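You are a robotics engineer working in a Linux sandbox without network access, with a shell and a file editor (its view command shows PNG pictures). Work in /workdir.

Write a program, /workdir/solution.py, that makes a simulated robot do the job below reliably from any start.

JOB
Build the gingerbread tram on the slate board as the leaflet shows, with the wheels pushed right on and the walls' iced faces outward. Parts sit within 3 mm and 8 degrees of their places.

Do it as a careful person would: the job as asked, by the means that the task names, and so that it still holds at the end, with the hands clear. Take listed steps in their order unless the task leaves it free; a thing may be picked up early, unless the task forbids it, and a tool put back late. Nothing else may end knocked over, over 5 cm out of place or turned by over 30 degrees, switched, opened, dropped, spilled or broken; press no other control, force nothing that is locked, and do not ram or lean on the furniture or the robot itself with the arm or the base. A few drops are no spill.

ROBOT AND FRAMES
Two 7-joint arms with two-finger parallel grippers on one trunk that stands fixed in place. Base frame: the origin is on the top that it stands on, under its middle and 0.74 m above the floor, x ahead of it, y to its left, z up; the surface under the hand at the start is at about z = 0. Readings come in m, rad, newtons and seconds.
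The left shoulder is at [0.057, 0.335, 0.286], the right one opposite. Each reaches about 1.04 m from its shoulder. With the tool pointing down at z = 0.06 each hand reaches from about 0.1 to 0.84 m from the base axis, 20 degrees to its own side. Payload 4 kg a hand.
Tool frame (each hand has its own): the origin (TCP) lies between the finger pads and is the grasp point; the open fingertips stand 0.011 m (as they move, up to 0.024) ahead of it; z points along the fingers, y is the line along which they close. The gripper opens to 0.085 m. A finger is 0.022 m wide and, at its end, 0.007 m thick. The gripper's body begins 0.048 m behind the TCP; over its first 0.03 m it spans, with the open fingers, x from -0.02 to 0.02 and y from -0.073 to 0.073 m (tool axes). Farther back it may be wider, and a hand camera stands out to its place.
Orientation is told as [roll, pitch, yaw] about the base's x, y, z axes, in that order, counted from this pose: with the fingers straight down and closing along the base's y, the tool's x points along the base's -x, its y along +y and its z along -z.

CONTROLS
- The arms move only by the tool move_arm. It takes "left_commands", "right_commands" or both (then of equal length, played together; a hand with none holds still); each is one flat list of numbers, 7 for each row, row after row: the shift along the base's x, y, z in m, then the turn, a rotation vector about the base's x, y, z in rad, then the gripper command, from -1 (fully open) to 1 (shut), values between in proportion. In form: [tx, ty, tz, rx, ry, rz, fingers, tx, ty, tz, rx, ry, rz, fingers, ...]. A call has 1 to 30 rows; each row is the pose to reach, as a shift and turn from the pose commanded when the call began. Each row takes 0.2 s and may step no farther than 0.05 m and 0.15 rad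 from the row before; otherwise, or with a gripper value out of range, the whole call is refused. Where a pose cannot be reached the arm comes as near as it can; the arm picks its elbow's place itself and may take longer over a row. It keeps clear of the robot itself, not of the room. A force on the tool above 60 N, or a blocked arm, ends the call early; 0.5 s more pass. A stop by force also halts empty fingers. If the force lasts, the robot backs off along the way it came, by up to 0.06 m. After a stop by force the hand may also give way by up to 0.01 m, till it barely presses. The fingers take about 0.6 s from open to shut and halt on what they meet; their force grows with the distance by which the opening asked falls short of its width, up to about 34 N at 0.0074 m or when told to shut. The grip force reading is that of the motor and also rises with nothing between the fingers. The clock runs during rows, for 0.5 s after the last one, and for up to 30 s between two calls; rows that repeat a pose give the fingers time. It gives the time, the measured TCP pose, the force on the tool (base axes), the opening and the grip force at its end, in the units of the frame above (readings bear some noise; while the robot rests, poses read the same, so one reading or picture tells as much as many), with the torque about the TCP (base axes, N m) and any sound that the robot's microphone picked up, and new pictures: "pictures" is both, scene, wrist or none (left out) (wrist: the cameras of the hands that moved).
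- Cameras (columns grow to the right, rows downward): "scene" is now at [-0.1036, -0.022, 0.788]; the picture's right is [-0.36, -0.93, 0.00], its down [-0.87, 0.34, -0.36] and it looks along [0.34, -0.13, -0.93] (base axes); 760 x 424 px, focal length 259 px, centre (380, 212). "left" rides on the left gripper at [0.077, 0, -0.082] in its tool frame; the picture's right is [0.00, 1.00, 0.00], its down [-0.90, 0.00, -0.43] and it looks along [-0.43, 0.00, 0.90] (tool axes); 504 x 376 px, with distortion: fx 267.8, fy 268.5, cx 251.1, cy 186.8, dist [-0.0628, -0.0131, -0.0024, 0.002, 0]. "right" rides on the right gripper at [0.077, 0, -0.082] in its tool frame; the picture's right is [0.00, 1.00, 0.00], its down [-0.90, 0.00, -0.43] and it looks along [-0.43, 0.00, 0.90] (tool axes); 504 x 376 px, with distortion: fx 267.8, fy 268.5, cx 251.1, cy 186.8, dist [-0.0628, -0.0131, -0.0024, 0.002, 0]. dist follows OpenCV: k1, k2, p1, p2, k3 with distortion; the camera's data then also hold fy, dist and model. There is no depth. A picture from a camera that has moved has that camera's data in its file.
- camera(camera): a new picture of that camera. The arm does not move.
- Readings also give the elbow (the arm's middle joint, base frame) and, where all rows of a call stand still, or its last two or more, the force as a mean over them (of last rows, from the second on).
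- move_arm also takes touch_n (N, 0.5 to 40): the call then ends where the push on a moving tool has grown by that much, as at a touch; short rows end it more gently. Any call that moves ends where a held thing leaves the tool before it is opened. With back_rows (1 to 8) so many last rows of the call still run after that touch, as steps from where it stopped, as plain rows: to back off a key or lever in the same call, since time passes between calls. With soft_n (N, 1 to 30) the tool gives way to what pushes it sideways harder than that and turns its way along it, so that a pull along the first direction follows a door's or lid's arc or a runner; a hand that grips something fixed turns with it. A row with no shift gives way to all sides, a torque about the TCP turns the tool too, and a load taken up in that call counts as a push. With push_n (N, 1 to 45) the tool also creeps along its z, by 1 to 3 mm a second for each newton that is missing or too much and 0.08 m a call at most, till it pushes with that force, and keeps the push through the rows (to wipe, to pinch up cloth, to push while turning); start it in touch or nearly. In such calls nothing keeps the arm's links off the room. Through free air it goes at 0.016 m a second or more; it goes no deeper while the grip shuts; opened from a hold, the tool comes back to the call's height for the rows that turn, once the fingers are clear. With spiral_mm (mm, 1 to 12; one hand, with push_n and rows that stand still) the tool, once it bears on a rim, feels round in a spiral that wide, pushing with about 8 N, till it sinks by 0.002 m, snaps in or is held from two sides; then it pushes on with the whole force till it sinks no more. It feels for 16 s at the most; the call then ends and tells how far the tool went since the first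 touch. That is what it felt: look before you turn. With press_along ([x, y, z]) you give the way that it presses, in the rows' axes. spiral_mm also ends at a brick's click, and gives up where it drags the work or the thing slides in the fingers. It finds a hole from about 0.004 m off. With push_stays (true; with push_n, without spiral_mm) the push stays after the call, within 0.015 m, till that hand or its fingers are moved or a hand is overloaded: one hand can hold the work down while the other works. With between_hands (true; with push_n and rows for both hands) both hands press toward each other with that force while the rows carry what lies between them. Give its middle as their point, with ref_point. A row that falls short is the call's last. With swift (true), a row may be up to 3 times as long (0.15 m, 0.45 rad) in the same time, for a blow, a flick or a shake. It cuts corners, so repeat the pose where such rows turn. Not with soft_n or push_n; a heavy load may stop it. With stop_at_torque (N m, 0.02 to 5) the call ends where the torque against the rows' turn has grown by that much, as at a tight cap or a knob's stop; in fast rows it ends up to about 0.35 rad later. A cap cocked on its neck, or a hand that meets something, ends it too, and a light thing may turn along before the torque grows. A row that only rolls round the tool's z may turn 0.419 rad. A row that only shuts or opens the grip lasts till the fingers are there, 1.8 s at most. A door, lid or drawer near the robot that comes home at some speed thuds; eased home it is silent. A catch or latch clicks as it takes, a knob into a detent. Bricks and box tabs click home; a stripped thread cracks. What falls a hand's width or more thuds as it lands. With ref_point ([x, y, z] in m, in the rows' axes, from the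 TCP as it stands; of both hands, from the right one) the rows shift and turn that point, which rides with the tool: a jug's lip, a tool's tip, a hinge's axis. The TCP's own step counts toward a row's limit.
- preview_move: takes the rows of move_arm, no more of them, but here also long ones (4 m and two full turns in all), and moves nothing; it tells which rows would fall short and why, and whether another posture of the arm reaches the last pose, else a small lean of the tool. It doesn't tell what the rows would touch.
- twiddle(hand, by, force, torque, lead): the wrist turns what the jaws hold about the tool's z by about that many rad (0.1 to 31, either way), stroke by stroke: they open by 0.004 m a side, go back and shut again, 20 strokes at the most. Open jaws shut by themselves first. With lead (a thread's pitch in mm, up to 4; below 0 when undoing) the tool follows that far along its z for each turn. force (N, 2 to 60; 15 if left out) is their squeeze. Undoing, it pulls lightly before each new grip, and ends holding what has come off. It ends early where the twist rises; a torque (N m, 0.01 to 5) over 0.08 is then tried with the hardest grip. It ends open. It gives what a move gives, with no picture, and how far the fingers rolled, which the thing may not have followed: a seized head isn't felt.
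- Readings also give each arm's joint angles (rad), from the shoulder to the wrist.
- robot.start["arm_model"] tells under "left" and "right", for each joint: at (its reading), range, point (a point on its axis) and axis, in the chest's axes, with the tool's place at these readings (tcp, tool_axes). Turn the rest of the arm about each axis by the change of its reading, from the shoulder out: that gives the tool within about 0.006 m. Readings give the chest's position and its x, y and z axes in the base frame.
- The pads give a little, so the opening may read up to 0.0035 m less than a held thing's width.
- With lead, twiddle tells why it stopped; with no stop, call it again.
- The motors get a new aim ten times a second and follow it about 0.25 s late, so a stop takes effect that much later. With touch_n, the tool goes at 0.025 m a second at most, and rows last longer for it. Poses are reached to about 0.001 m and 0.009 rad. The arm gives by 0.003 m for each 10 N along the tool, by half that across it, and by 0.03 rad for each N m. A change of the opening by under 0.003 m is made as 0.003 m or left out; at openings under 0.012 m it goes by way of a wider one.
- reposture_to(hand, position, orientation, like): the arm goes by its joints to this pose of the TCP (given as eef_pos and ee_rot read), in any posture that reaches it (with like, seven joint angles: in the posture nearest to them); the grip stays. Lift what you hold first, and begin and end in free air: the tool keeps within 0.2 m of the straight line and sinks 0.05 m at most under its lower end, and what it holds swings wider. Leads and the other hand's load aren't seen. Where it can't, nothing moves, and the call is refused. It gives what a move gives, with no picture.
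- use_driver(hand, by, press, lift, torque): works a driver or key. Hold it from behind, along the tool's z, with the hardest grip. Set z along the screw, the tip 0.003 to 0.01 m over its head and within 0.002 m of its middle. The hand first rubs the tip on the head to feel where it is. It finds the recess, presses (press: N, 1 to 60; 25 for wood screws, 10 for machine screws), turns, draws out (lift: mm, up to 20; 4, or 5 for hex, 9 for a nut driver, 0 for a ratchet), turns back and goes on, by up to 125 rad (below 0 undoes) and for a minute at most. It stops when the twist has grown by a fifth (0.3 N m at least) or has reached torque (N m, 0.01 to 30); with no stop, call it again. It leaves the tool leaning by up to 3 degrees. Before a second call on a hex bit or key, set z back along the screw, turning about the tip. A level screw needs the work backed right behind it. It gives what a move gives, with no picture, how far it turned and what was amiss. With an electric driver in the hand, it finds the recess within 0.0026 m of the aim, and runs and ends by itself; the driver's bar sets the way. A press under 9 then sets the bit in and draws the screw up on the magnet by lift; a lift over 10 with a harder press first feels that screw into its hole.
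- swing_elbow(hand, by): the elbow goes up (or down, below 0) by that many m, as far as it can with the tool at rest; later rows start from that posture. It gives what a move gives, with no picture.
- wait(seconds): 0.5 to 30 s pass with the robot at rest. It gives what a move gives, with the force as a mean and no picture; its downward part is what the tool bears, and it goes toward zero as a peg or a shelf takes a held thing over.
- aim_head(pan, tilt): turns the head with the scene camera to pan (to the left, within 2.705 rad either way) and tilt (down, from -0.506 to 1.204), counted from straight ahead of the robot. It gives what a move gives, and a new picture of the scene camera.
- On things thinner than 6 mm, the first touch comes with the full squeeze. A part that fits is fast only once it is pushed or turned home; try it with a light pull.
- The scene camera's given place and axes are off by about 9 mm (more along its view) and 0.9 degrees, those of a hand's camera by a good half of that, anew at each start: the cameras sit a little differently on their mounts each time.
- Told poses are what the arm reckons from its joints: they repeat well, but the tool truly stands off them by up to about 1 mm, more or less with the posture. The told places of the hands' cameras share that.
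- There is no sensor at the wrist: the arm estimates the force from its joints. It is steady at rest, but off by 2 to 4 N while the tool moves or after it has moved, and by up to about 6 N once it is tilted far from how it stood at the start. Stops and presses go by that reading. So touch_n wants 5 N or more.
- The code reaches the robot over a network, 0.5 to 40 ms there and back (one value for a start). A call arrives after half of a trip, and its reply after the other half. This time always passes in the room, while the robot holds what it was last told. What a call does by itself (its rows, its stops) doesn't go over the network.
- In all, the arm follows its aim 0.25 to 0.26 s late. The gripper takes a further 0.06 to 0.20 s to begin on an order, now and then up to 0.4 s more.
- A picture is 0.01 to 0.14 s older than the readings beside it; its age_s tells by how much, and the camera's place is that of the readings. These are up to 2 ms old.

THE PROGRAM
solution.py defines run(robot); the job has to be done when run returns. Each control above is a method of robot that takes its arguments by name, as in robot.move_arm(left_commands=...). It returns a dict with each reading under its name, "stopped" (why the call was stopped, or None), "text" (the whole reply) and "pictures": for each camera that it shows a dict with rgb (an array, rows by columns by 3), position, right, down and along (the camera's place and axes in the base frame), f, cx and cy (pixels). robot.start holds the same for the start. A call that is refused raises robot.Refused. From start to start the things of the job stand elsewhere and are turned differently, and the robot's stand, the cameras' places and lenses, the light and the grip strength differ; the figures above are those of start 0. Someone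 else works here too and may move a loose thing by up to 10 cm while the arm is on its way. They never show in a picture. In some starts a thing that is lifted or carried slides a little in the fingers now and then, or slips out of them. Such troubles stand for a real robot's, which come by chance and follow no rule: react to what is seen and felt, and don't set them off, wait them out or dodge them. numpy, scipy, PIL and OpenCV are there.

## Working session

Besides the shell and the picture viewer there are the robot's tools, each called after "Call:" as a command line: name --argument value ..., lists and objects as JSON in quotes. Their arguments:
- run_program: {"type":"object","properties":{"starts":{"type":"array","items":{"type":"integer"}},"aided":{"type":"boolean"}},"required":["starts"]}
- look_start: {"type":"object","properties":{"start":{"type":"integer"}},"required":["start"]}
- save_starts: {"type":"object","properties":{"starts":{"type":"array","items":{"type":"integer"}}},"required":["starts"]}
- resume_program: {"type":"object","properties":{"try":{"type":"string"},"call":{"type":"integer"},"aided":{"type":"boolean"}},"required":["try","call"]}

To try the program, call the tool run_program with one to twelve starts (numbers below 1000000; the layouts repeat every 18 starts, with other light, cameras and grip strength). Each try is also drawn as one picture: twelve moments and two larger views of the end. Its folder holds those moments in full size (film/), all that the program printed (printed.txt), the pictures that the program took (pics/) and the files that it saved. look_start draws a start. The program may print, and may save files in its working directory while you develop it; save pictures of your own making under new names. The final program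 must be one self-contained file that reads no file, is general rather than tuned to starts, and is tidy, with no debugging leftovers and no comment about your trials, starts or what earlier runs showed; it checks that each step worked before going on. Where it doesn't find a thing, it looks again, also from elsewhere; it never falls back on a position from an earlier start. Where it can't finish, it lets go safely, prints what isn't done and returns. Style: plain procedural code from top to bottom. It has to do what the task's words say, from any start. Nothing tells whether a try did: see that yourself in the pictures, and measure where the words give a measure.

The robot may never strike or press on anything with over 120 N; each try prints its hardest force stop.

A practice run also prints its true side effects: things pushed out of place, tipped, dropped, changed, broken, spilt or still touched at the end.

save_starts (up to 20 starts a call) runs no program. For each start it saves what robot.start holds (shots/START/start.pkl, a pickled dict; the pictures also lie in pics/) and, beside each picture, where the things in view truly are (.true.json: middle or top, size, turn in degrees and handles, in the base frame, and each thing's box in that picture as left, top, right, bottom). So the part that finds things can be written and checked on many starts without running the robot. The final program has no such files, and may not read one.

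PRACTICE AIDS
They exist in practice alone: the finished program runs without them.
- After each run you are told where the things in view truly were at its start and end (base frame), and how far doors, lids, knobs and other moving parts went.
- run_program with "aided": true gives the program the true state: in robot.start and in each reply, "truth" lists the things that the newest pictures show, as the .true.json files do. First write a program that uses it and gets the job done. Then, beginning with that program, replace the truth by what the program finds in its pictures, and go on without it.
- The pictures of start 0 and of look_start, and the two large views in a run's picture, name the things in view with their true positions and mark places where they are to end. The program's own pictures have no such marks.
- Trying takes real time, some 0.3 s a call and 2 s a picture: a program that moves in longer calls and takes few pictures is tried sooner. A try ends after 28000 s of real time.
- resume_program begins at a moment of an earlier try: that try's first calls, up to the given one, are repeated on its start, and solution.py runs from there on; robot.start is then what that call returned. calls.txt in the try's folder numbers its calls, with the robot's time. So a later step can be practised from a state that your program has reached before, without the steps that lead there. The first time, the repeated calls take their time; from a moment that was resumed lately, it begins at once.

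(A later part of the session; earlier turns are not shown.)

```bash
cd /workdir && cat src/e_world.py src/f_build.py
```

```text
# ---------------------------------------------------------------- where things are

SOLID = {name: solid for name, (solid, _) in STANDING.items()}
SOLID.update({name: solid for _, held in STANDING.values() for name, (solid, _) in held.items()})
POSE = {}
CARRIER = {}
ON_TABLE = [15 * MM, 15 * MM, 1 * MM, 0.004, 0.004, 0.15]
SEATED = [1 * MM, 1 * MM, 0.5 * MM, 0.02, 0.02, 0.02]


def look(hand):
    """A picture from the hand's camera, in which the fingers and what they hold are known to be in the way."""
    call('camera', camera=hand)
    view = make_view(NOW['pictures'][hand], MOUNT[hand])
    view['tool'] = tool(hand)
    view['fingers'] = gripper(NOW[hand + '_grip_width']), view['tool']
    view['hidden'] = [view['fingers']] + [(SOLID[name], view['tool'] @ POSE[name]) for name in load_of(hand)]
    return view


def load_of(carrier):
    return [name for name in CARRIER if CARRIER[name] == carrier]


def group(name):
    """The thing that stands on the table with this one in it, followed by all that it carries."""
    root = CARRIER.get(name, name)
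    return [root] + load_of(root)


def as_rigid(names):
    return [(SOLID[name], inv(POSE[names[0]]) @ POSE[name]) for name in names]


def all_but(names):
    return [(SOLID[name], POSE[name]) for name in POSE if name not in names and CARRIER.get(name) not in HANDS]


def put(names, pose):
    """Notes that the first of these things is at this pose, and the others with it."""
    change = pose @ inv(POSE[names[0]])
    POSE.update({name: change @ POSE[name] for name in names})


def fit(views, names, spread, reaches=(4, 2, 2), guess=None):
    return refine(views, as_rigid(names), POSE[names[0]] if guess is None else guess, spread, all_but(names), reaches)


def levelled(pose):
    return frame(*pose[:2, 3], 0, yaw_of(pose))


def spot(view, name, radius):
    """Finds a thing on the table near where it was. Gives its best fit, or None."""
    names = group(name)
    last = POSE[names[0]]
    best = fit([view], names, ON_TABLE, (8, 4, 2, 2), levelled(last))
    if best['share'] < 0.7:
        yaws = yaw_of(last) + np.radians(np.arange(-180, 180, 10))
        for _, pose in search(view, as_rigid(names), last[:2, 3], radius, yaws)[:4]:
            other = fit([view], names, ON_TABLE, (10, 6, 3, 2), pose)
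            best = max(best, other, key=lambda result: result['share'] * (result['count'] > 15))
    return best if best['share'] > 0.5 and best['count'] > 15 else None


def looking_at(point, yaw, height, lean=0.4):
    """The upright tool pose whose camera is at this height and sees the point at this angle from straight down."""
    return frame(*point[:2], 0, yaw) @ frame(0.077 - height * np.tan(lean), 0, height - 0.082) @ DOWN


def calibrate(hand):
    """Learns how the hand's camera sits on its mount from pictures of the board, taken from several sides."""
    views, edges = [], []
    for turn, height, lean in ((0, 0.36, 0.25), (1.4, 0.26, 0.4), (2.8, 0.26, 0.25), (-1.4, 0.26, 0.4)):
        goal = looking_at(POSE['board'][:3, 3], -SIDE[hand] * (1.5 - turn), height, lean)
        travel(hand, goal)
        view = look(hand)
        found = spot(view, 'board', 0.12)
        if found is None:
            raise Trouble('the board is not where it was seen')
        found = fit([view], ['board'], [5 * MM] * 3 + [0.03] * 3, guess=found['pose'])
        views.append(view)
        edges.append(match_edges(view, BOARD, found['pose'], view['hidden'], 2))
        put(group('board'), levelled(found['pose']))

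    def errors(x):
        return np.concatenate([misfit(view, found, POSE['board'] @ nudge(x[6:]), view['told'] @ nudge(x[:6]))
                               for view, found in zip(views, edges)])

    x, spread = np.zeros(12), np.array([6 * MM] * 3 + [0.012] * 3 + [20 * MM, 20 * MM, 0.02 * MM, 0.001, 0.001, 0.1])
    for tolerance in (20, 1.5):
        x, _ = solve(errors, np.concatenate([found['weight'] for found in edges]), x, spread, tolerance)
    NOTE('calibrate', hand, x / MM, np.median(np.abs(errors(x))), len(errors(x)))
    if np.mean(np.abs(errors(x)) < 1.5) < 0.85:
        raise Trouble('the pictures of the board disagree')
    MOUNT[hand] = nudge(x[:6])
    put(group('board'), POSE['board'] @ nudge(x[6:]))
    return [dict(view, camera=view['told'] @ MOUNT[hand]) for view in views]


# ---------------------------------------------------------------- choosing a grip

# For each kind of part: how far it goes in from its first touch, and the ways to hold it, best first.
# A way is the place of the fingertips (mm), the turn of the hand, and the part's width between the fingers.
KINDS = {
    'wheel': (15, [((0, 8.3, -5.5), -90, 28)]),
    'floor': (13, [((0, 0, 12), 90, 40), ((0, 0, 2), 0, 54), ((0, 0, 12), 0, 24)]),
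    'end wall': (14, [((0, 0, 38), -90, 74), ((0, 0, 48), 0, 6), ((0, 0, 48), 180, 6)]),
    'side wall': (60, [((0, 0, 36), 0, 6), ((0, 0, 36), 180, 6)]),
    'roof': (16, [((0, 0, 8), 0, 30)]),
    'sign': (10, [((0, 0, 3), 90, 34), ((0, 0, 3), 0, 15)]),
    'pantograph': (13, [((0, 0, 12), 0, 6)])}

# The leaflet's steps: the part, its place on the board, and the parts that take it.
STEPS = [*[(f'wheel {k + 1}', at(x, y, 31.5, 0 if y > 0 else 180), ['board'])
           for k, (x, y) in enumerate(rectangle(64.4, 38.6))],
         ('floor', at(0, 0, 46), ['board']),
         ('end wall 1', at(70, 0, 56, -90), ['floor']), ('end wall 2', at(-70, 0, 56, 90), ['floor']),
         ('side wall 1', at(0, 23, 56), ['end wall 1', 'end wall 2']),
         ('side wall 2', at(0, -23, 56, 180), ['end wall 1', 'end wall 2']),
         ('roof', at(0, 0, 116), ['end wall 1', 'end wall 2']),
         ('sign 1', at(70, 0, 122, -90), ['end wall 1']), ('sign 2', at(-70, 0, 122, 90), ['end wall 2']),
         ('pantograph', at(0, 0, 136), ['roof'])]
PLACE = {'board': np.eye(4), **{name: pose for name, pose, _ in STEPS}}
SUPPORTS = {name: supports for name, _, supports in STEPS}
HALF_TURN = at(yaw=180)


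def kind(name):
    return name.rstrip(' 1234')


def clearance(pose, opening, bodies):
    """The least gap between the hand, taken as a heap of balls, and the bodies or the table."""
    gap, tip = opening / 2 / MM, fingertip_lead(opening) / MM
    balls = [(x, s * (gap + r), tip - back, r) for s in BOTH for back, r in ((4, 4), (12, 6), (22, 7), (32, 7))
             for x in (r - 11, 0, 11 - r)]
    balls += [(0, s * y, z, r) for s in BOTH for y, z, r in ((gap + 16, tip - 48, 16), (52, -66, 22), (18, -68, 20))]
    balls = np.array(balls + [(0, 0, -115, 48), (0, 0, -175, 48), (80, 0, -88, 25), (55, 0, -100, 22)]) * MM
    centres = place(pose, balls[:, :3])
    gaps = list(centres[:, 2] - balls[:, 3])
    for solid, body_pose in bodies:
        own = place(inv(body_pose), centres)
        near = norm(own - own.clip(solid['low'], solid['high'])) < balls[:, 3] + 0.01
        for p, (centre, radius) in itertools.product(solid['prisms'], zip(own[near], balls[near, 3])):
            u, v, w = centre[p['axes']]
            beside = min(cv2.pointPolygonTest(p['start'].astype(np.float32), (u, v), True), 0)
            gaps.append(np.hypot(beside, w - np.clip(w, p['low'][2], p['high'][2])) - radius)
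    return min(gaps)


def above(pose, height, aside=0.0):
    return shifted(pose @ frame(y=aside), UP * height)


def lookouts(hand, pose, height, asides):
    """Those of the poses above and beside this one that the hand can take."""
    poses = [above(pose, height, aside) for aside in asides]
    bodies = all_but([]) + [(ROBOT_POSTS, np.eye(4))]
    return [p for p in poses if clearance(p, FULLY_OPEN, bodies) > 0 and posture(hand, p)[1] < 1] or [above(pose, height)]


def choose_grip(name, tried):
    """The best hand and hold that reach both the part and its place without touching anything else."""
    turns = [np.eye(4)] if 'wall' in name else [np.eye(4), HALF_TURN]
    goal = POSE['board'] @ PLACE[name]
    options = []
    for rank, (tips, yaw, width) in enumerate(KINDS[kind(name)][1]):
        opening = min((width + (10 if kind(name) == 'wheel' else 16)) * MM, FULLY_OPEN)
        for lean, hand, before, after in itertools.product((0, 15, -15, 30, -30), HANDS, turns, turns[:1 + (kind(name) != 'wheel')]):
            hold = at(*tips, yaw) @ at(z=6) @ at(pitch=lean) @ DOWN @ frame(z=6 * MM - fingertip_lead(width * MM))
            start, end = POSE[name] @ before @ hold, goal @ after @ hold
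            cost = rank * 0.5 + abs(lean) / 20 + 0.5 * abs(start[1, 3] - SIDE[hand] * 0.3)
            cost += sum(10 * max(place(pose, [0.1, 0, -0.08])[0] - 0.45, 0) for pose in (start, end))
            cost += 0.2 * (kind(name) == 'sign' and after is not HALF_TURN)
            key = hand, rank, lean, before is HALF_TURN, after is HALF_TURN
            options.append((cost + tried.count(key), key, hold, before, after, width * MM, opening))
    best = None
    for cost, key, hold, before, after, width, opening in sorted(options, key=lambda option: option[0]):
        if best and cost > best['cost']:
            break
        start, end = POSE[name] @ before @ hold, goal @ after @ hold
        bodies = all_but([name]) + [(ROBOT_POSTS, np.eye(4))]
        gap = min(clearance(start, opening, bodies), clearance(end, width, bodies))
        if gap > 0:
            cost += max(0, 0.004 - gap) * 50
            for pose in (start, end, raised(start, TRAVEL_HEIGHT), raised(end, TRAVEL_HEIGHT)):
                cost += posture(key[0], pose)[1] if cost < 20 else 0
            if not best or cost < best['cost']:
                best = {'cost': cost, 'key': key, 'hand': key[0], 'hold': hold, 'before': before, 'after': after,
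                        'width': width, 'opening': opening, 'gap': gap}
    if not best or best['cost'] > 6:
        raise Trouble(f'no way to take hold of the {name}')
    NOTE('grip', name, best['key'], best['cost'], best['gap'])
    return best


# ---------------------------------------------------------------- building

def pick(name, grip):
    hand, hold = grip['hand'], grip['before'] @ grip['hold']
    OPENING[hand] = grip['opening']
    aside = 0.06 * np.sign((POSE[name] @ hold)[:3, 1] @ POSE[name][:3, 1] + 0.5)
    travel(hand, lookouts(hand, POSE[name] @ hold, 0.09, (aside, -aside, 0))[0], POSE[name] @ hold)
    views = [look(hand)]
    found = spot(views[0], name, 0.13)
    if found is None:
        raise Trouble(f'the {name} is not where it was seen')
    NOTE('spot', name, as_six(inv(POSE[group(name)[0]]) @ found['pose']) / MM, found['share'], found['count'])
    put(group(name), found['pose'])
    back = frame(z=-(SOLID[name]['high'][2] - place(hold, [0, 0, fingertip_lead(grip['opening'])])[2] + 0.008))
    go(hand, POSE[name] @ hold @ back)
    views.append(look(hand))
    put(group(name), fit(views, group(name), ON_TABLE)['pose'])
    found = fit(views, [name], SEATED)
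    NOTE('part', name, as_six(inv(POSE[name]) @ found['pose']) / MM, found['share'], found['count'], found['doubt'] / MM)
    POSE[name] = found['pose']
    SHOW(name + ' pick', views)
    go(hand, POSE[name] @ hold @ back)
    go(hand, POSE[name] @ hold, step=0.005, touch_n=10)
    width = set_fingers(hand, grip['width'] - 5 * MM)
    NOTE('width', width / MM, NOW[hand + '_finger_force'], NOW[hand + '_ft_force'], way_between(tool(hand), POSE[name] @ hold) / MM)
    if abs(width + 1.5 * MM - grip['width']) > 2.5 * MM or NOW[hand + '_finger_force'] < 4:
        raise Trouble(f'the fingers have missed the {name}')
    POSE[name] = inv(tool(hand)) @ POSE[name] @ grip['before'] @ grip['after']
    CARRIER[name] = hand
    go(hand, above(AIM[hand], 0.025), step=0.004)


def measure_held(name, hand, view):
    guess = view['tool'] @ POSE[name]
    found = refine([dict(view, hidden=[view['fingers']])], [(SOLID[name], np.eye(4))], guess,
                   [1.5 * MM] * 3 + [0.02] * 3, all_but([name]), (6, 3, 2))
    NOTE('held', name, as_six(inv(guess) @ found['pose']) / MM, found['share'], found['count'], found['doubt'] / MM)
    return inv(view['tool']) @ found['pose']


def measure_place(name, views):
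    tram = group('board')
    found = fit(views, tram, [3 * MM] * 2 + [1 * MM, 0.004, 0.004, 0.02])
    NOTE('tram', as_six(inv(POSE['board']) @ found['pose']) / MM, found['share'], found['count'])
    put(tram, found['pose'])
    supports = SUPPORTS[name]
    found = fit(views, supports, [0.5 * MM] * 3 + [0.004, 0.004, 0.008], (2, 2))
    NOTE('supports', as_six(inv(POSE[supports[0]]) @ found['pose']) / MM, found['share'], found['count'])
    return found['pose'] @ inv(PLACE[supports[0]]) @ PLACE[name]


def line_up(hand, goal, tip, out):
    """The arm stops anywhere within its dead band, so it comes in anew till the part's tip is right over its place."""
    for k in range(6):
        off = place(goal, tip) - place(tool(hand), tip)
        if k and norm(np.cross(off, out)) < (0.2 + 0.04 * k) * MM:
            break
        aim = shifted(goal, place(goal, tip) - goal[:3, 3] - tool(hand)[:3, :3] @ tip) if k else goal
        go(hand, shifted(aim, (2 * out + 1.5 * np.array([np.cos(2.4 * k), np.sin(2.4 * k), 0]) + UP) * MM), aim)
    NOTE('lined', k, off / MM, way_between(tool(hand), goal) / MM, NOW[hand + '_ft_force'])


def insert(name, hand):
    depth = KINDS[kind(name)][0] * MM
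    out = POSE['board'][:3, :3] @ PLACE[name][:3, 1 if kind(name) == 'wheel' else 2]
    home = POSE['board'] @ PLACE[name] @ inv(POSE[name])
    poses = lookouts(hand, shifted(home, out * (depth + 4 * MM)), 0.05, (0.06, -0.06))
    travel(hand, *poses, home)
    views = []
    for pose in poses:
        if views:
            go(hand, pose)
        views.append(look(hand))
        if len(views) == 1:
            found = spot(views[0], 'board', 0.13)
            if found is None:
                raise Trouble('the board is not where it was seen')
            put(group('board'), found['pose'])
        held = measure_held(name, hand, views[-1])
    home = measure_place(name, views) @ inv(held)
    go(hand, above(shifted(home, out * (depth + 4 * MM)), 0.03), shifted(home, out * (depth + 4 * MM)))
    views.append(look(hand))
    held = measure_held(name, hand, views[-1])
    POSE[name] = held
    home = measure_place(name, views) @ inv(held)
    SHOW(name + ' place', views)
    line_up(hand, shifted(home, out * (depth + 2 * MM)), place(held, [0, 0, SOLID[name]['low'][2] * (kind(name) != 'wheel')]), out)
    for travel_to in (depth - 4 * MM, -2 * MM):
        stopped = move(hand, shifted(AIM[hand], out * (travel_to - (AIM[hand] - home)[:3, 3] @ out)), step=0.001, touch_n=8)
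        NOTE('pushed', way_between(home, tool(hand)) / MM, 'short', (tool(hand) - home)[:3, 3] @ out / MM, NOW[hand + '_ft_force'], stopped and stopped[:16])
    set_fingers(hand, NOW[hand + '_grip_width'] + 0.012)
    POSE[name], CARRIER[name] = POSE['board'] @ PLACE[name], 'board'
    go(hand, above(AIM[hand], 0.06))
    views = [look(hand)]
    put(group('board'), fit(views, [n for n in group('board') if n != name], ON_TABLE)['pose'])
    found = fit(views, [name], [2 * MM] * 3 + [0.05] * 3, (6, 3, 2))
    NOTE('check', name, as_six(inv(POSE[name]) @ found['pose']) / MM, found['share'], found['count'], found['doubt'] / MM)
    SHOW(name + ' check', views)


def run(robot):
    NOW.update(robot.start, robot=robot)
    AIM.update({hand: tool(hand) for hand in HANDS})
    survey()
    for hand in HANDS:
        calibrate(hand)
    for name, _, _ in STEPS:
        grip = choose_grip(name, [])
        pick(name, grip)
        insert(name, grip['hand'])
    for hand in HANDS:
        park(hand)
```

```bash
cd /workdir && cat dev/hooks.py dev/aided_survey.py dev/off.py dev/crop.py dev/mont.py dev/dv2.py tmp/d1.py; cat dev/dims.py
```

```text
# ---- dev hooks
import time, pickle
np.set_printoptions(precision=2, suppress=True, linewidth=200)
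_T0 = time.time(); _N = [0]
def NOTE(*a):
    print('[%d %.0f/%.0f]' % (_N[0], NOW.get('clock', 0), time.time() - _T0), *[('%.3f' % x if isinstance(x, float) else x) for x in a], flush=True)
_call = call
def call(control, **k):
    _N[0] += 1
    return _call(control, **k)
_mv = make_view
def make_view(picture, mount):
    v = _mv(picture, mount); v['raw'] = picture['rgb']; v['n'] = _N[0]
    return v
def overlay(v, bodies, sc=2):
    im = cv2.resize(v['raw'][:, :, ::-1].copy(), None, fx=sc, fy=sc, interpolation=cv2.INTER_CUBIC)
    eye = v['camera'][:3, 3]
    for solid, pose in bodies:
        pts = place(pose, solid['edges'][::2, 0]); px = project(v, pts); ok = within(v, px)
        if not ok.any(): continue
        pts, px = pts[ok], px[ok]
        d = cast([*bodies, *v['hidden'][:1]], eye, pts - eye)[0]
        for x, y in ((px + 0.5) * sc - 0.5)[(1 - d) * norm(pts - eye) < 0.0006]: im[int(round(y)):int(round(y)) + 1 + (sc > 3), int(round(x)):int(round(x)) + 1 + (sc > 3)] = (255, 255, 0)
    return im[::-1, ::-1]
def SHOW(label, views):
    ims = [overlay(v, all_but([]) + [(SOLID[n], v['tool'] @ POSE[n]) for n in POSE if CARRIER.get(n) in HANDS and 'tool' in v]) for v in views]
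    cv2.imwrite('s%03d_%s.jpg' % (_N[0], label.replace(' ', '_')), np.hstack(ims), [cv2.IMWRITE_JPEG_QUALITY, 92])
    names = {id(s): n for n, s in SOLID.items()}
    pickle.dump({'views': [{k: x for k, x in v.items() if k not in ('rgb', 'shares', 'hidden', 'fingers')} for v in views], 'POSE': dict(POSE), 'CARRIER': dict(CARRIER), 'MOUNT': dict(MOUNT), 'OPENING': dict(OPENING),
                 'NOW': {k: x for k, x in NOW.items() if k not in ('robot', 'pictures')}}, open('s%03d_%s.pkl' % (_N[0], label.replace(' ', '_')), 'wb'))
def restore(robot, f):
    d = pickle.load(open('/workdir/runs/' + f, 'rb'))
    NOW.update(d['NOW']); NOW.update(robot.start, robot=robot); POSE.update(d['POSE']); CARRIER.update(d['CARRIER']); MOUNT.update(d['MOUNT'])
    for h in HANDS: OPENING[h] = 0 if load_of(h) else NOW[h + '_grip_width']
    OPENING.update(d.get('OPENING', {})); AIM.update({h: tool(h) for h in HANDS})
    return d
def survey():
    for h in HANDS: park(h)
    T = list(NOW['robot'].start['truth'])
    call('aim_head', pan=0, tilt=1.2); T2 = list(NOW['truth'])
    for t in T2:
        if not any(u['name'] == t['name'] and norm(np.subtract(u['centre'], t['centre'])) < 0.01 for u in T): T.append(t)
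    def g(n): return [t for t in T if t['name'] == n]
    for name, tn in (('board', 'slate board'), ('floor', 'gingerbread floor'), ('roof', 'gingerbread roof'), ('side wall holder', 'gingerbread side wall'), ('end wall holder', 'gingerbread end wall'), ('wheel holder', 'chocolate wheel'), ('pantograph holder', 'chocolate pantograph')):
        c = np.mean([t['centre'] for t in g(tn)], 0); yaw = np.radians(g(tn)[0]['yaw'])
        if 'wall' in name and np.sin(yaw) < 0: yaw += np.pi
        POSE[name] = frame(c[0], c[1], 0, yaw)
        for n, (_, own) in STANDING[name][1].items(): POSE[n] = POSE[name] @ own; CARRIER[n] = name
    for k, t in enumerate(g('marzipan sign')): POSE['sign %d' % (k + 1)] = frame(*t['centre'][:2], 0, np.radians(t['yaw']))
import glob,sys
exec(open('/workdir/solution.py').read())
def load(pat):
    d=pickle.load(open(sorted(glob.glob('/workdir/runs/'+pat+'*.pkl'))[0],'rb'))
    for D,k in((POSE,'POSE'),(CARRIER,'CARRIER'),(MOUNT,'MOUNT'),(NOW,'NOW')): D.clear(); D.update(d[k])
    for v in d['views']:
        v['rgb']=white_balanced(v['raw']); v['hidden']=[]
        if 'tool' in v:
            h=v.get('hand') or min(HANDS,key=lambda h:norm(tool(h)[:3,3]-v['tool'][:3,3])); v['hand']=h
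            v['fingers']=gripper(v.get('width',NOW[h+'_grip_width'])),v['tool']; v['hidden']=[v['fingers']]+[(SOLID[n],v['tool']@POSE[n]) for n in load_of(h)]
    return d['views']
def zoom(v,bodies,box,sc=5):
    """turned picture, box in turned 1x px"""
    im=overlay(v,bodies,sc); x0,y0,x1,y1=[t*sc for t in box]; return im[y0:y1,x0:x1]
def mont(ims,out='/workdir/tmp/a.png',cols=1):
    H=max(i.shape[0] for i in ims);W=max(i.shape[1] for i in ims)
    ims=[cv2.copyMakeBorder(np.ascontiguousarray(i),0,H-i.shape[0],0,W-i.shape[1],0) for i in ims]
    while len(ims)%cols: ims.append(np.zeros_like(ims[0]))
    cv2.imwrite(out,np.vstack([np.hstack(ims[i:i+cols]) for i in range(0,len(ims),cols)]))
import sys,cv2,numpy as np
# crop.py out scale file:k:x0,y0,x1,y1 ...   (k-th view of a SHOW strip; box in 1x pixels of the turned picture)
ims=[]
for a in sys.argv[3:]:
    f,k,b=a.split(':'); im=cv2.imread(f); k=int(k); x0,y0,x1,y1=[2*int(t) for t in b.split(',')] if b else (0,0,1008,752)
    im=im[y0:y1,1008*k+x0:1008*k+x1]; s=float(sys.argv[2]); ims.append(cv2.resize(im,None,fx=s,fy=s,interpolation=cv2.INTER_AREA))
H=max(i.shape[0] for i in ims); cv2.imwrite(sys.argv[1],np.hstack([cv2.copyMakeBorder(i,0,H-i.shape[0],0,4,0) for i in ims]))
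import sys,cv2,numpy as np
out,cols,sc=sys.argv[1],int(sys.argv[2]),float(sys.argv[3])
rot=False
fs=sys.argv[4:]
if fs[0]=='-r': rot=True; fs=fs[1:]
ims=[]
for f in fs:
    im=cv2.imread(f)
    if rot: im=im[::-1,::-1].copy()
    im=cv2.resize(im,None,fx=sc,fy=sc,interpolation=cv2.INTER_CUBIC if sc>1 else cv2.INTER_AREA)
    cv2.putText(im,f.split('/')[-1][:-4],(3,14),0,0.45,(0,255,255),1)
    ims.append(im)
H=max(i.shape[0] for i in ims);W=max(i.shape[1] for i in ims)
ims=[cv2.copyMakeBorder(i,0,H-i.shape[0],0,W-i.shape[1],0) for i in ims]
while len(ims)%cols: ims.append(np.zeros_like(ims[0]))
cv2.imwrite(out,np.vstack([np.hstack(ims[i:i+cols]) for i in range(0,len(ims),cols)]))
import pickle,glob,sys,json,time
for f in('a_geom','b_parts','c_see'): exec(open('/workdir/src/%s.py'%f).read())
np.set_printoptions(precision=2,suppress=True,linewidth=170)
_s=open('/workdir/dev/dv.py').read(); exec(_s[_s.index('def draw'):_s.index('def bundle')])
def truth(s):
    T={}
    for c in ['scene','left','right']:
        for x in json.load(open(f'/workdir/shots/{s}/pics/000_{c}.true.json'))['things']: T[(x['name'],tuple(x['centre']))]=x
    out={}
    for (n,c),x in T.items(): out.setdefault(n,[]).append((np.array(c),np.radians(x['yaw'])))
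    g=lambda n:[(np.mean([c for c,y in out[n]],0),out[n][0][1])] if n in out else []
    return {'board':g('slate board'),'floor':g('gingerbread floor'),'roof':g('gingerbread roof'),'side wall holder':g('gingerbread side wall'),'end wall holder':g('gingerbread end wall'),'wheel holder':g('chocolate wheel'),'pantograph holder':g('chocolate pantograph'),'sign 1':out['marzipan sign']}
exec(open('/workdir/dev/dv2.py').read())
for s in map(int,sys.argv[1:]):
    d=pickle.load(open(f'shots/{s}/start.pkl','rb')); v=make_view(d['pictures']['scene'],np.eye(4)); T=truth(s); t=time.time(); out=[]
    for n,tr in T.items():
        solid,held=STANDING[n]; B=[(solid,np.eye(4)),*held.values()]; per=2*np.pi if 'wall' in n else np.pi
        r=search_table(v,B,per); o=n[:4]+':'
        for sc,p in r[:2+(n=='sign 1')]:
            e=min([(norm(p[:2,3]-c[:2]),wrap(yaw_of(p)-y-np.pi,per)) for c,y in tr] or [(9,0)])
            o+=' %.2f'%sc+('(%d,%d)'%(e[0]*1000,np.degrees(e[1])) if e[0]<0.05 else 'x')
        out.append(o)
    print(s,' | '.join(out),'%.0fs'%(time.time()-t),flush=True)
exec(open('/workdir/dev/off.py').read())
def sets_for(name, pats):
    """each set: views, start pose, others, spread"""
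    out=[]
    for pat in pats:
      for f in sorted(glob.glob('/workdir/runs/'+pat+'*.pkl')):
        V=load(f[len('/workdir/runs/'):-4])
        if name not in POSE or 'tool' not in V[0]: continue
        if CARRIER.get(name) in HANDS:
            t=V[-1]['tool']; W=[]
            for v in V:
                c=t@inv(v['tool']); W.append(dict(v,camera=c@v['camera'],hidden=moved([v['fingers']]+all_but([name]),c)))
            out.append(dict(f=f[-28:-4],V=W,pose=t@POSE[name],others=[],held=True))
        else:
            if name not in f.replace('_',' ') and CARRIER.get(name,name)!='board': continue
            out.append(dict(f=f[-28:-4],V=V,pose=POSE[name],others=all_but([name]),held=False))
    return out
def dims(make,D,keys,sets,minshare=0.6,verbose=True,vs=(0.15*MM,0.0006)):
    D=dict(D); keep=[]
    for s in sets:
        r=refine(s['V'],[(make(D),np.eye(4))],s['pose'],[2*MM]*3+[0.03]*3,s['others'],(5,3,2))
        if r['share']>minshare and r['count']>30: s['start']=s['pose']; s['pose']=r['pose']; keep.append(s)
    nk=len(keys)
    for it in range(3):
        m=make(D); E=m['edges'][:,0]; dE=[]
        for k in keys:
            for eps in(1e-5,-1e-5):
                e2=make({**D,k:D[k]+eps})['edges'][:,0]
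                if e2.shape==E.shape: break
            dE.append((e2-E)/eps)
        dE=np.array(dE); look={tuple(p):i for i,p in enumerate(E)}
        H=np.eye(nk)/1.5**2; g=np.zeros(nk); res=[]
        for s in keep:
            F=[match_edges(v,m,s['pose'],s['others']+v['hidden'],2) for v in s['V']]
            dd=[dE[:,[look[tuple(p)] for p in f['points']]] for f in F]; nv=len(F)
            def errors(x):
                return np.concatenate([misfit(v,dict(f,points=f['points']+np.tensordot(x[:nk]/MM,d,1)),s['pose']@nudge(x[nk:nk+6]),v['camera']@nudge(x[nk+6+6*i:][:6])) for i,(v,f,d) in enumerate(zip(s['V'],F,dd))])
            spread=np.r_[[1e-9]*nk,[2*MM]*3,[0.03]*3,([vs[0]]*3+[vs[1]]*3)*nv]; w=np.concatenate([f['weight'] for f in F])
            x,_=solve(errors,w,np.zeros(len(spread)),spread,0.6); e=errors(x); res.append(e)
            spread[:nk]=MM; J=np.array([(errors(x+1e-6*u)-e)/1e-6 for u in np.eye(len(x))]).T*spread
            t=(w/0.6/(1+(e/0.6)**2))**2; N=J.T@(J*t[:,None]); b=J.T@(t*e); N[nk:,nk:]+=np.eye(len(x)-nk); b[nk:]+=(x/spread)[nk:]
            K=N[:nk,nk:]@np.linalg.inv(N[nk:,nk:]); H+=N[:nk,:nk]-K@N[nk:,:nk]; g+=b[:nk]-K@b[nk:]
            s['pose']=s['pose']@nudge(x[nk:nk+6])
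        st=-np.linalg.solve(H,g)
        for k,d in zip(keys,st): D[k]+=d
    print(len(keep),'sets; median %.3f'%np.median(abs(np.concatenate(res))),' '.join('%s=%.2f(%.2f)'%(k,D[k],s) for k,s in zip(keys,np.diag(np.linalg.inv(H))**.5)))
    if verbose:
        for s in keep: print('   ',s['f'],s['held'],as_six(inv(s['start'])@s['pose'])/MM,'z %.2f'%(s['pose'][2,3]/MM))
    return D
def mk_floor(D): return model(
    prism('ginger', rectangle(D['L'], D['W'], radius=D['r']), 'z', 10-D['t'], 10),
    prism('red', rectangle(D['sl'], D['sw'], radius=3), 'z', 10, D['sh']),
    *[prism('hollow', circle(D['hd'], s * D['hx']), 'z', 10, 10.02) for s in BOTH],
    *[prism('hollow', rectangle(D['ow'], D['ol'], s * D['ox']), 'z', 10, 10.02) for s in BOTH])
D_floor=dict(L=176,W=54,r=8,t=10,sl=39.7,sw=23.8,sh=22.8,hd=6.4,hx=32.1,ow=6.3,ol=24.4,ox=70.1)
def mk_board(D): return model(
    prism('slate', rectangle(D['L'], D['W']), 'z', D['z0'], D['z1']),
    prism('ginger', rectangle(D['cl'], D['cw']), 'z', D['z1'], 46),
    *[prism('icing', rectangle(D['rl'], D['rw'], 0, s * D['ry']), 'z', D['z1'], D['rz']) for s in BOTH],
    *[prism('icing', circle(D['ad'], s * D['ax'], D['az']), 'y', -D['ay'], D['ay']) for s in BOTH],
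    *[prism('icing', circle(D['pd'], s * D['px']), 'z', 46, D['pz']) for s in BOTH])
D_board=dict(L=230,W=129.8,z0=0,z1=13.9,cl=110.2,cw=27.7,rl=218,rw=3.2,ry=20.1,rz=14.9,ad=5.9,ax=32.2,az=31.5,ay=28.9,pd=6,px=32.2,pz=58.3)
def mk_wheel(D): return model(
    prism('chocolate', circle(D['d']), 'y', -D['t'], D['t']),
    *[prism('icing', circle(D['ro']), 'y', s * D['t'], s * (D['t']+0.3)) for s in BOTH],
    *[prism('chocolate', circle(D['ri']), 'y', s * D['t'], s * (D['t']+0.32)) for s in BOTH])
D_wheel=dict(d=28,t=5,ro=21,ri=15.6)
def mk_end(D): return model(
    prism('ginger', mirrored([(D['bw'], D['bz']), (D['bw'], 0), (D['W'], 0), (D['W'], D['H']), (D['so'], D['H']), (D['so'], D['sz']), (D['si'], D['sz']),
                              (D['si'], D['H']), (D['tw'], D['H']), (D['tw'], D['tz'])]), 'y', -D['t'], D['t']),
    prism('icing', band(D['iw'], D['m'], D['ih']), 'y', D['t'], D['iy']),
    prism('blue', band(D['ww'], D['w0'], D['w1']), 'y', D['t'], D['iy']+0.02),
    prism('yellow', band(D['iw'], D['y0'], D['m']), 'y', D['t'], D['iy']))
D_end=dict(bw=12,bz=-14,W=37,H=59.8,so=26.6,sz=30,si=19.5,tw=12,tz=75.8,t=3,iw=35.7,m=29,ih=57,iy=3.2,ww=28.2,w0=33.2,w1=53.2,y0=2.3)
def mk_side(D): return model(
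    prism('ginger', mirrored([(D['si'], 0), (D['si'], D['sz']), (D['so'], D['sz']), (D['so'], 0), (D['L'], 0), (D['L'], D['H'])]), 'y', -D['t'], D['t']),
    prism('icing', band(D['iw'], D['m'], D['ih']), 'y', D['t'], D['iy']),
    *[prism('blue', band(D['ww'], D['w0'], D['w1'], k * D['p']), 'y', D['t'], D['iy']+0.02) for k in np.arange(6) - 2.5],
    prism('yellow', band(D['iw'], D['y0'], D['m']), 'y', D['t'], D['iy']))
D_side=dict(si=66.5,sz=30,so=73.6,L=84,H=59.8,t=3,iw=129,m=29.5,ih=57,iy=3.2,ww=15.7,w0=33.6,w1=53.2,p=20.67,y0=2.3)
def mk_roof(D): return model(
    prism('ginger', rectangle(D['L'], D['W'], radius=D['r']), 'z', 6-D['t'], 6),
    prism('icing', rectangle(D['cl'], D['cw'], radius=8), 'z', 6, D['ch']),
    prism('hollow', rectangle(D['pl'], D['pw']), 'z', D['ch'], D['ch']+0.02),
    *[prism('icing', rectangle(D['sl'], D['sw'], 0, s * D['sy']), 'z', 6, D['sz']) for s in BOTH],
    *[prism('hollow', rectangle(D['ow'], D['ol'], s * D['ox']), 'z', 6, 6.02) for s in BOTH])
D_roof=dict(L=176,W=56,r=8,t=6,cl=96.4,cw=30.4,ch=20,pl=16.4,pw=6.5,sl=116.2,sw=7.2,sy=21.5,sz=6.3,ow=6.8,ol=24.9,ox=70.1)
```

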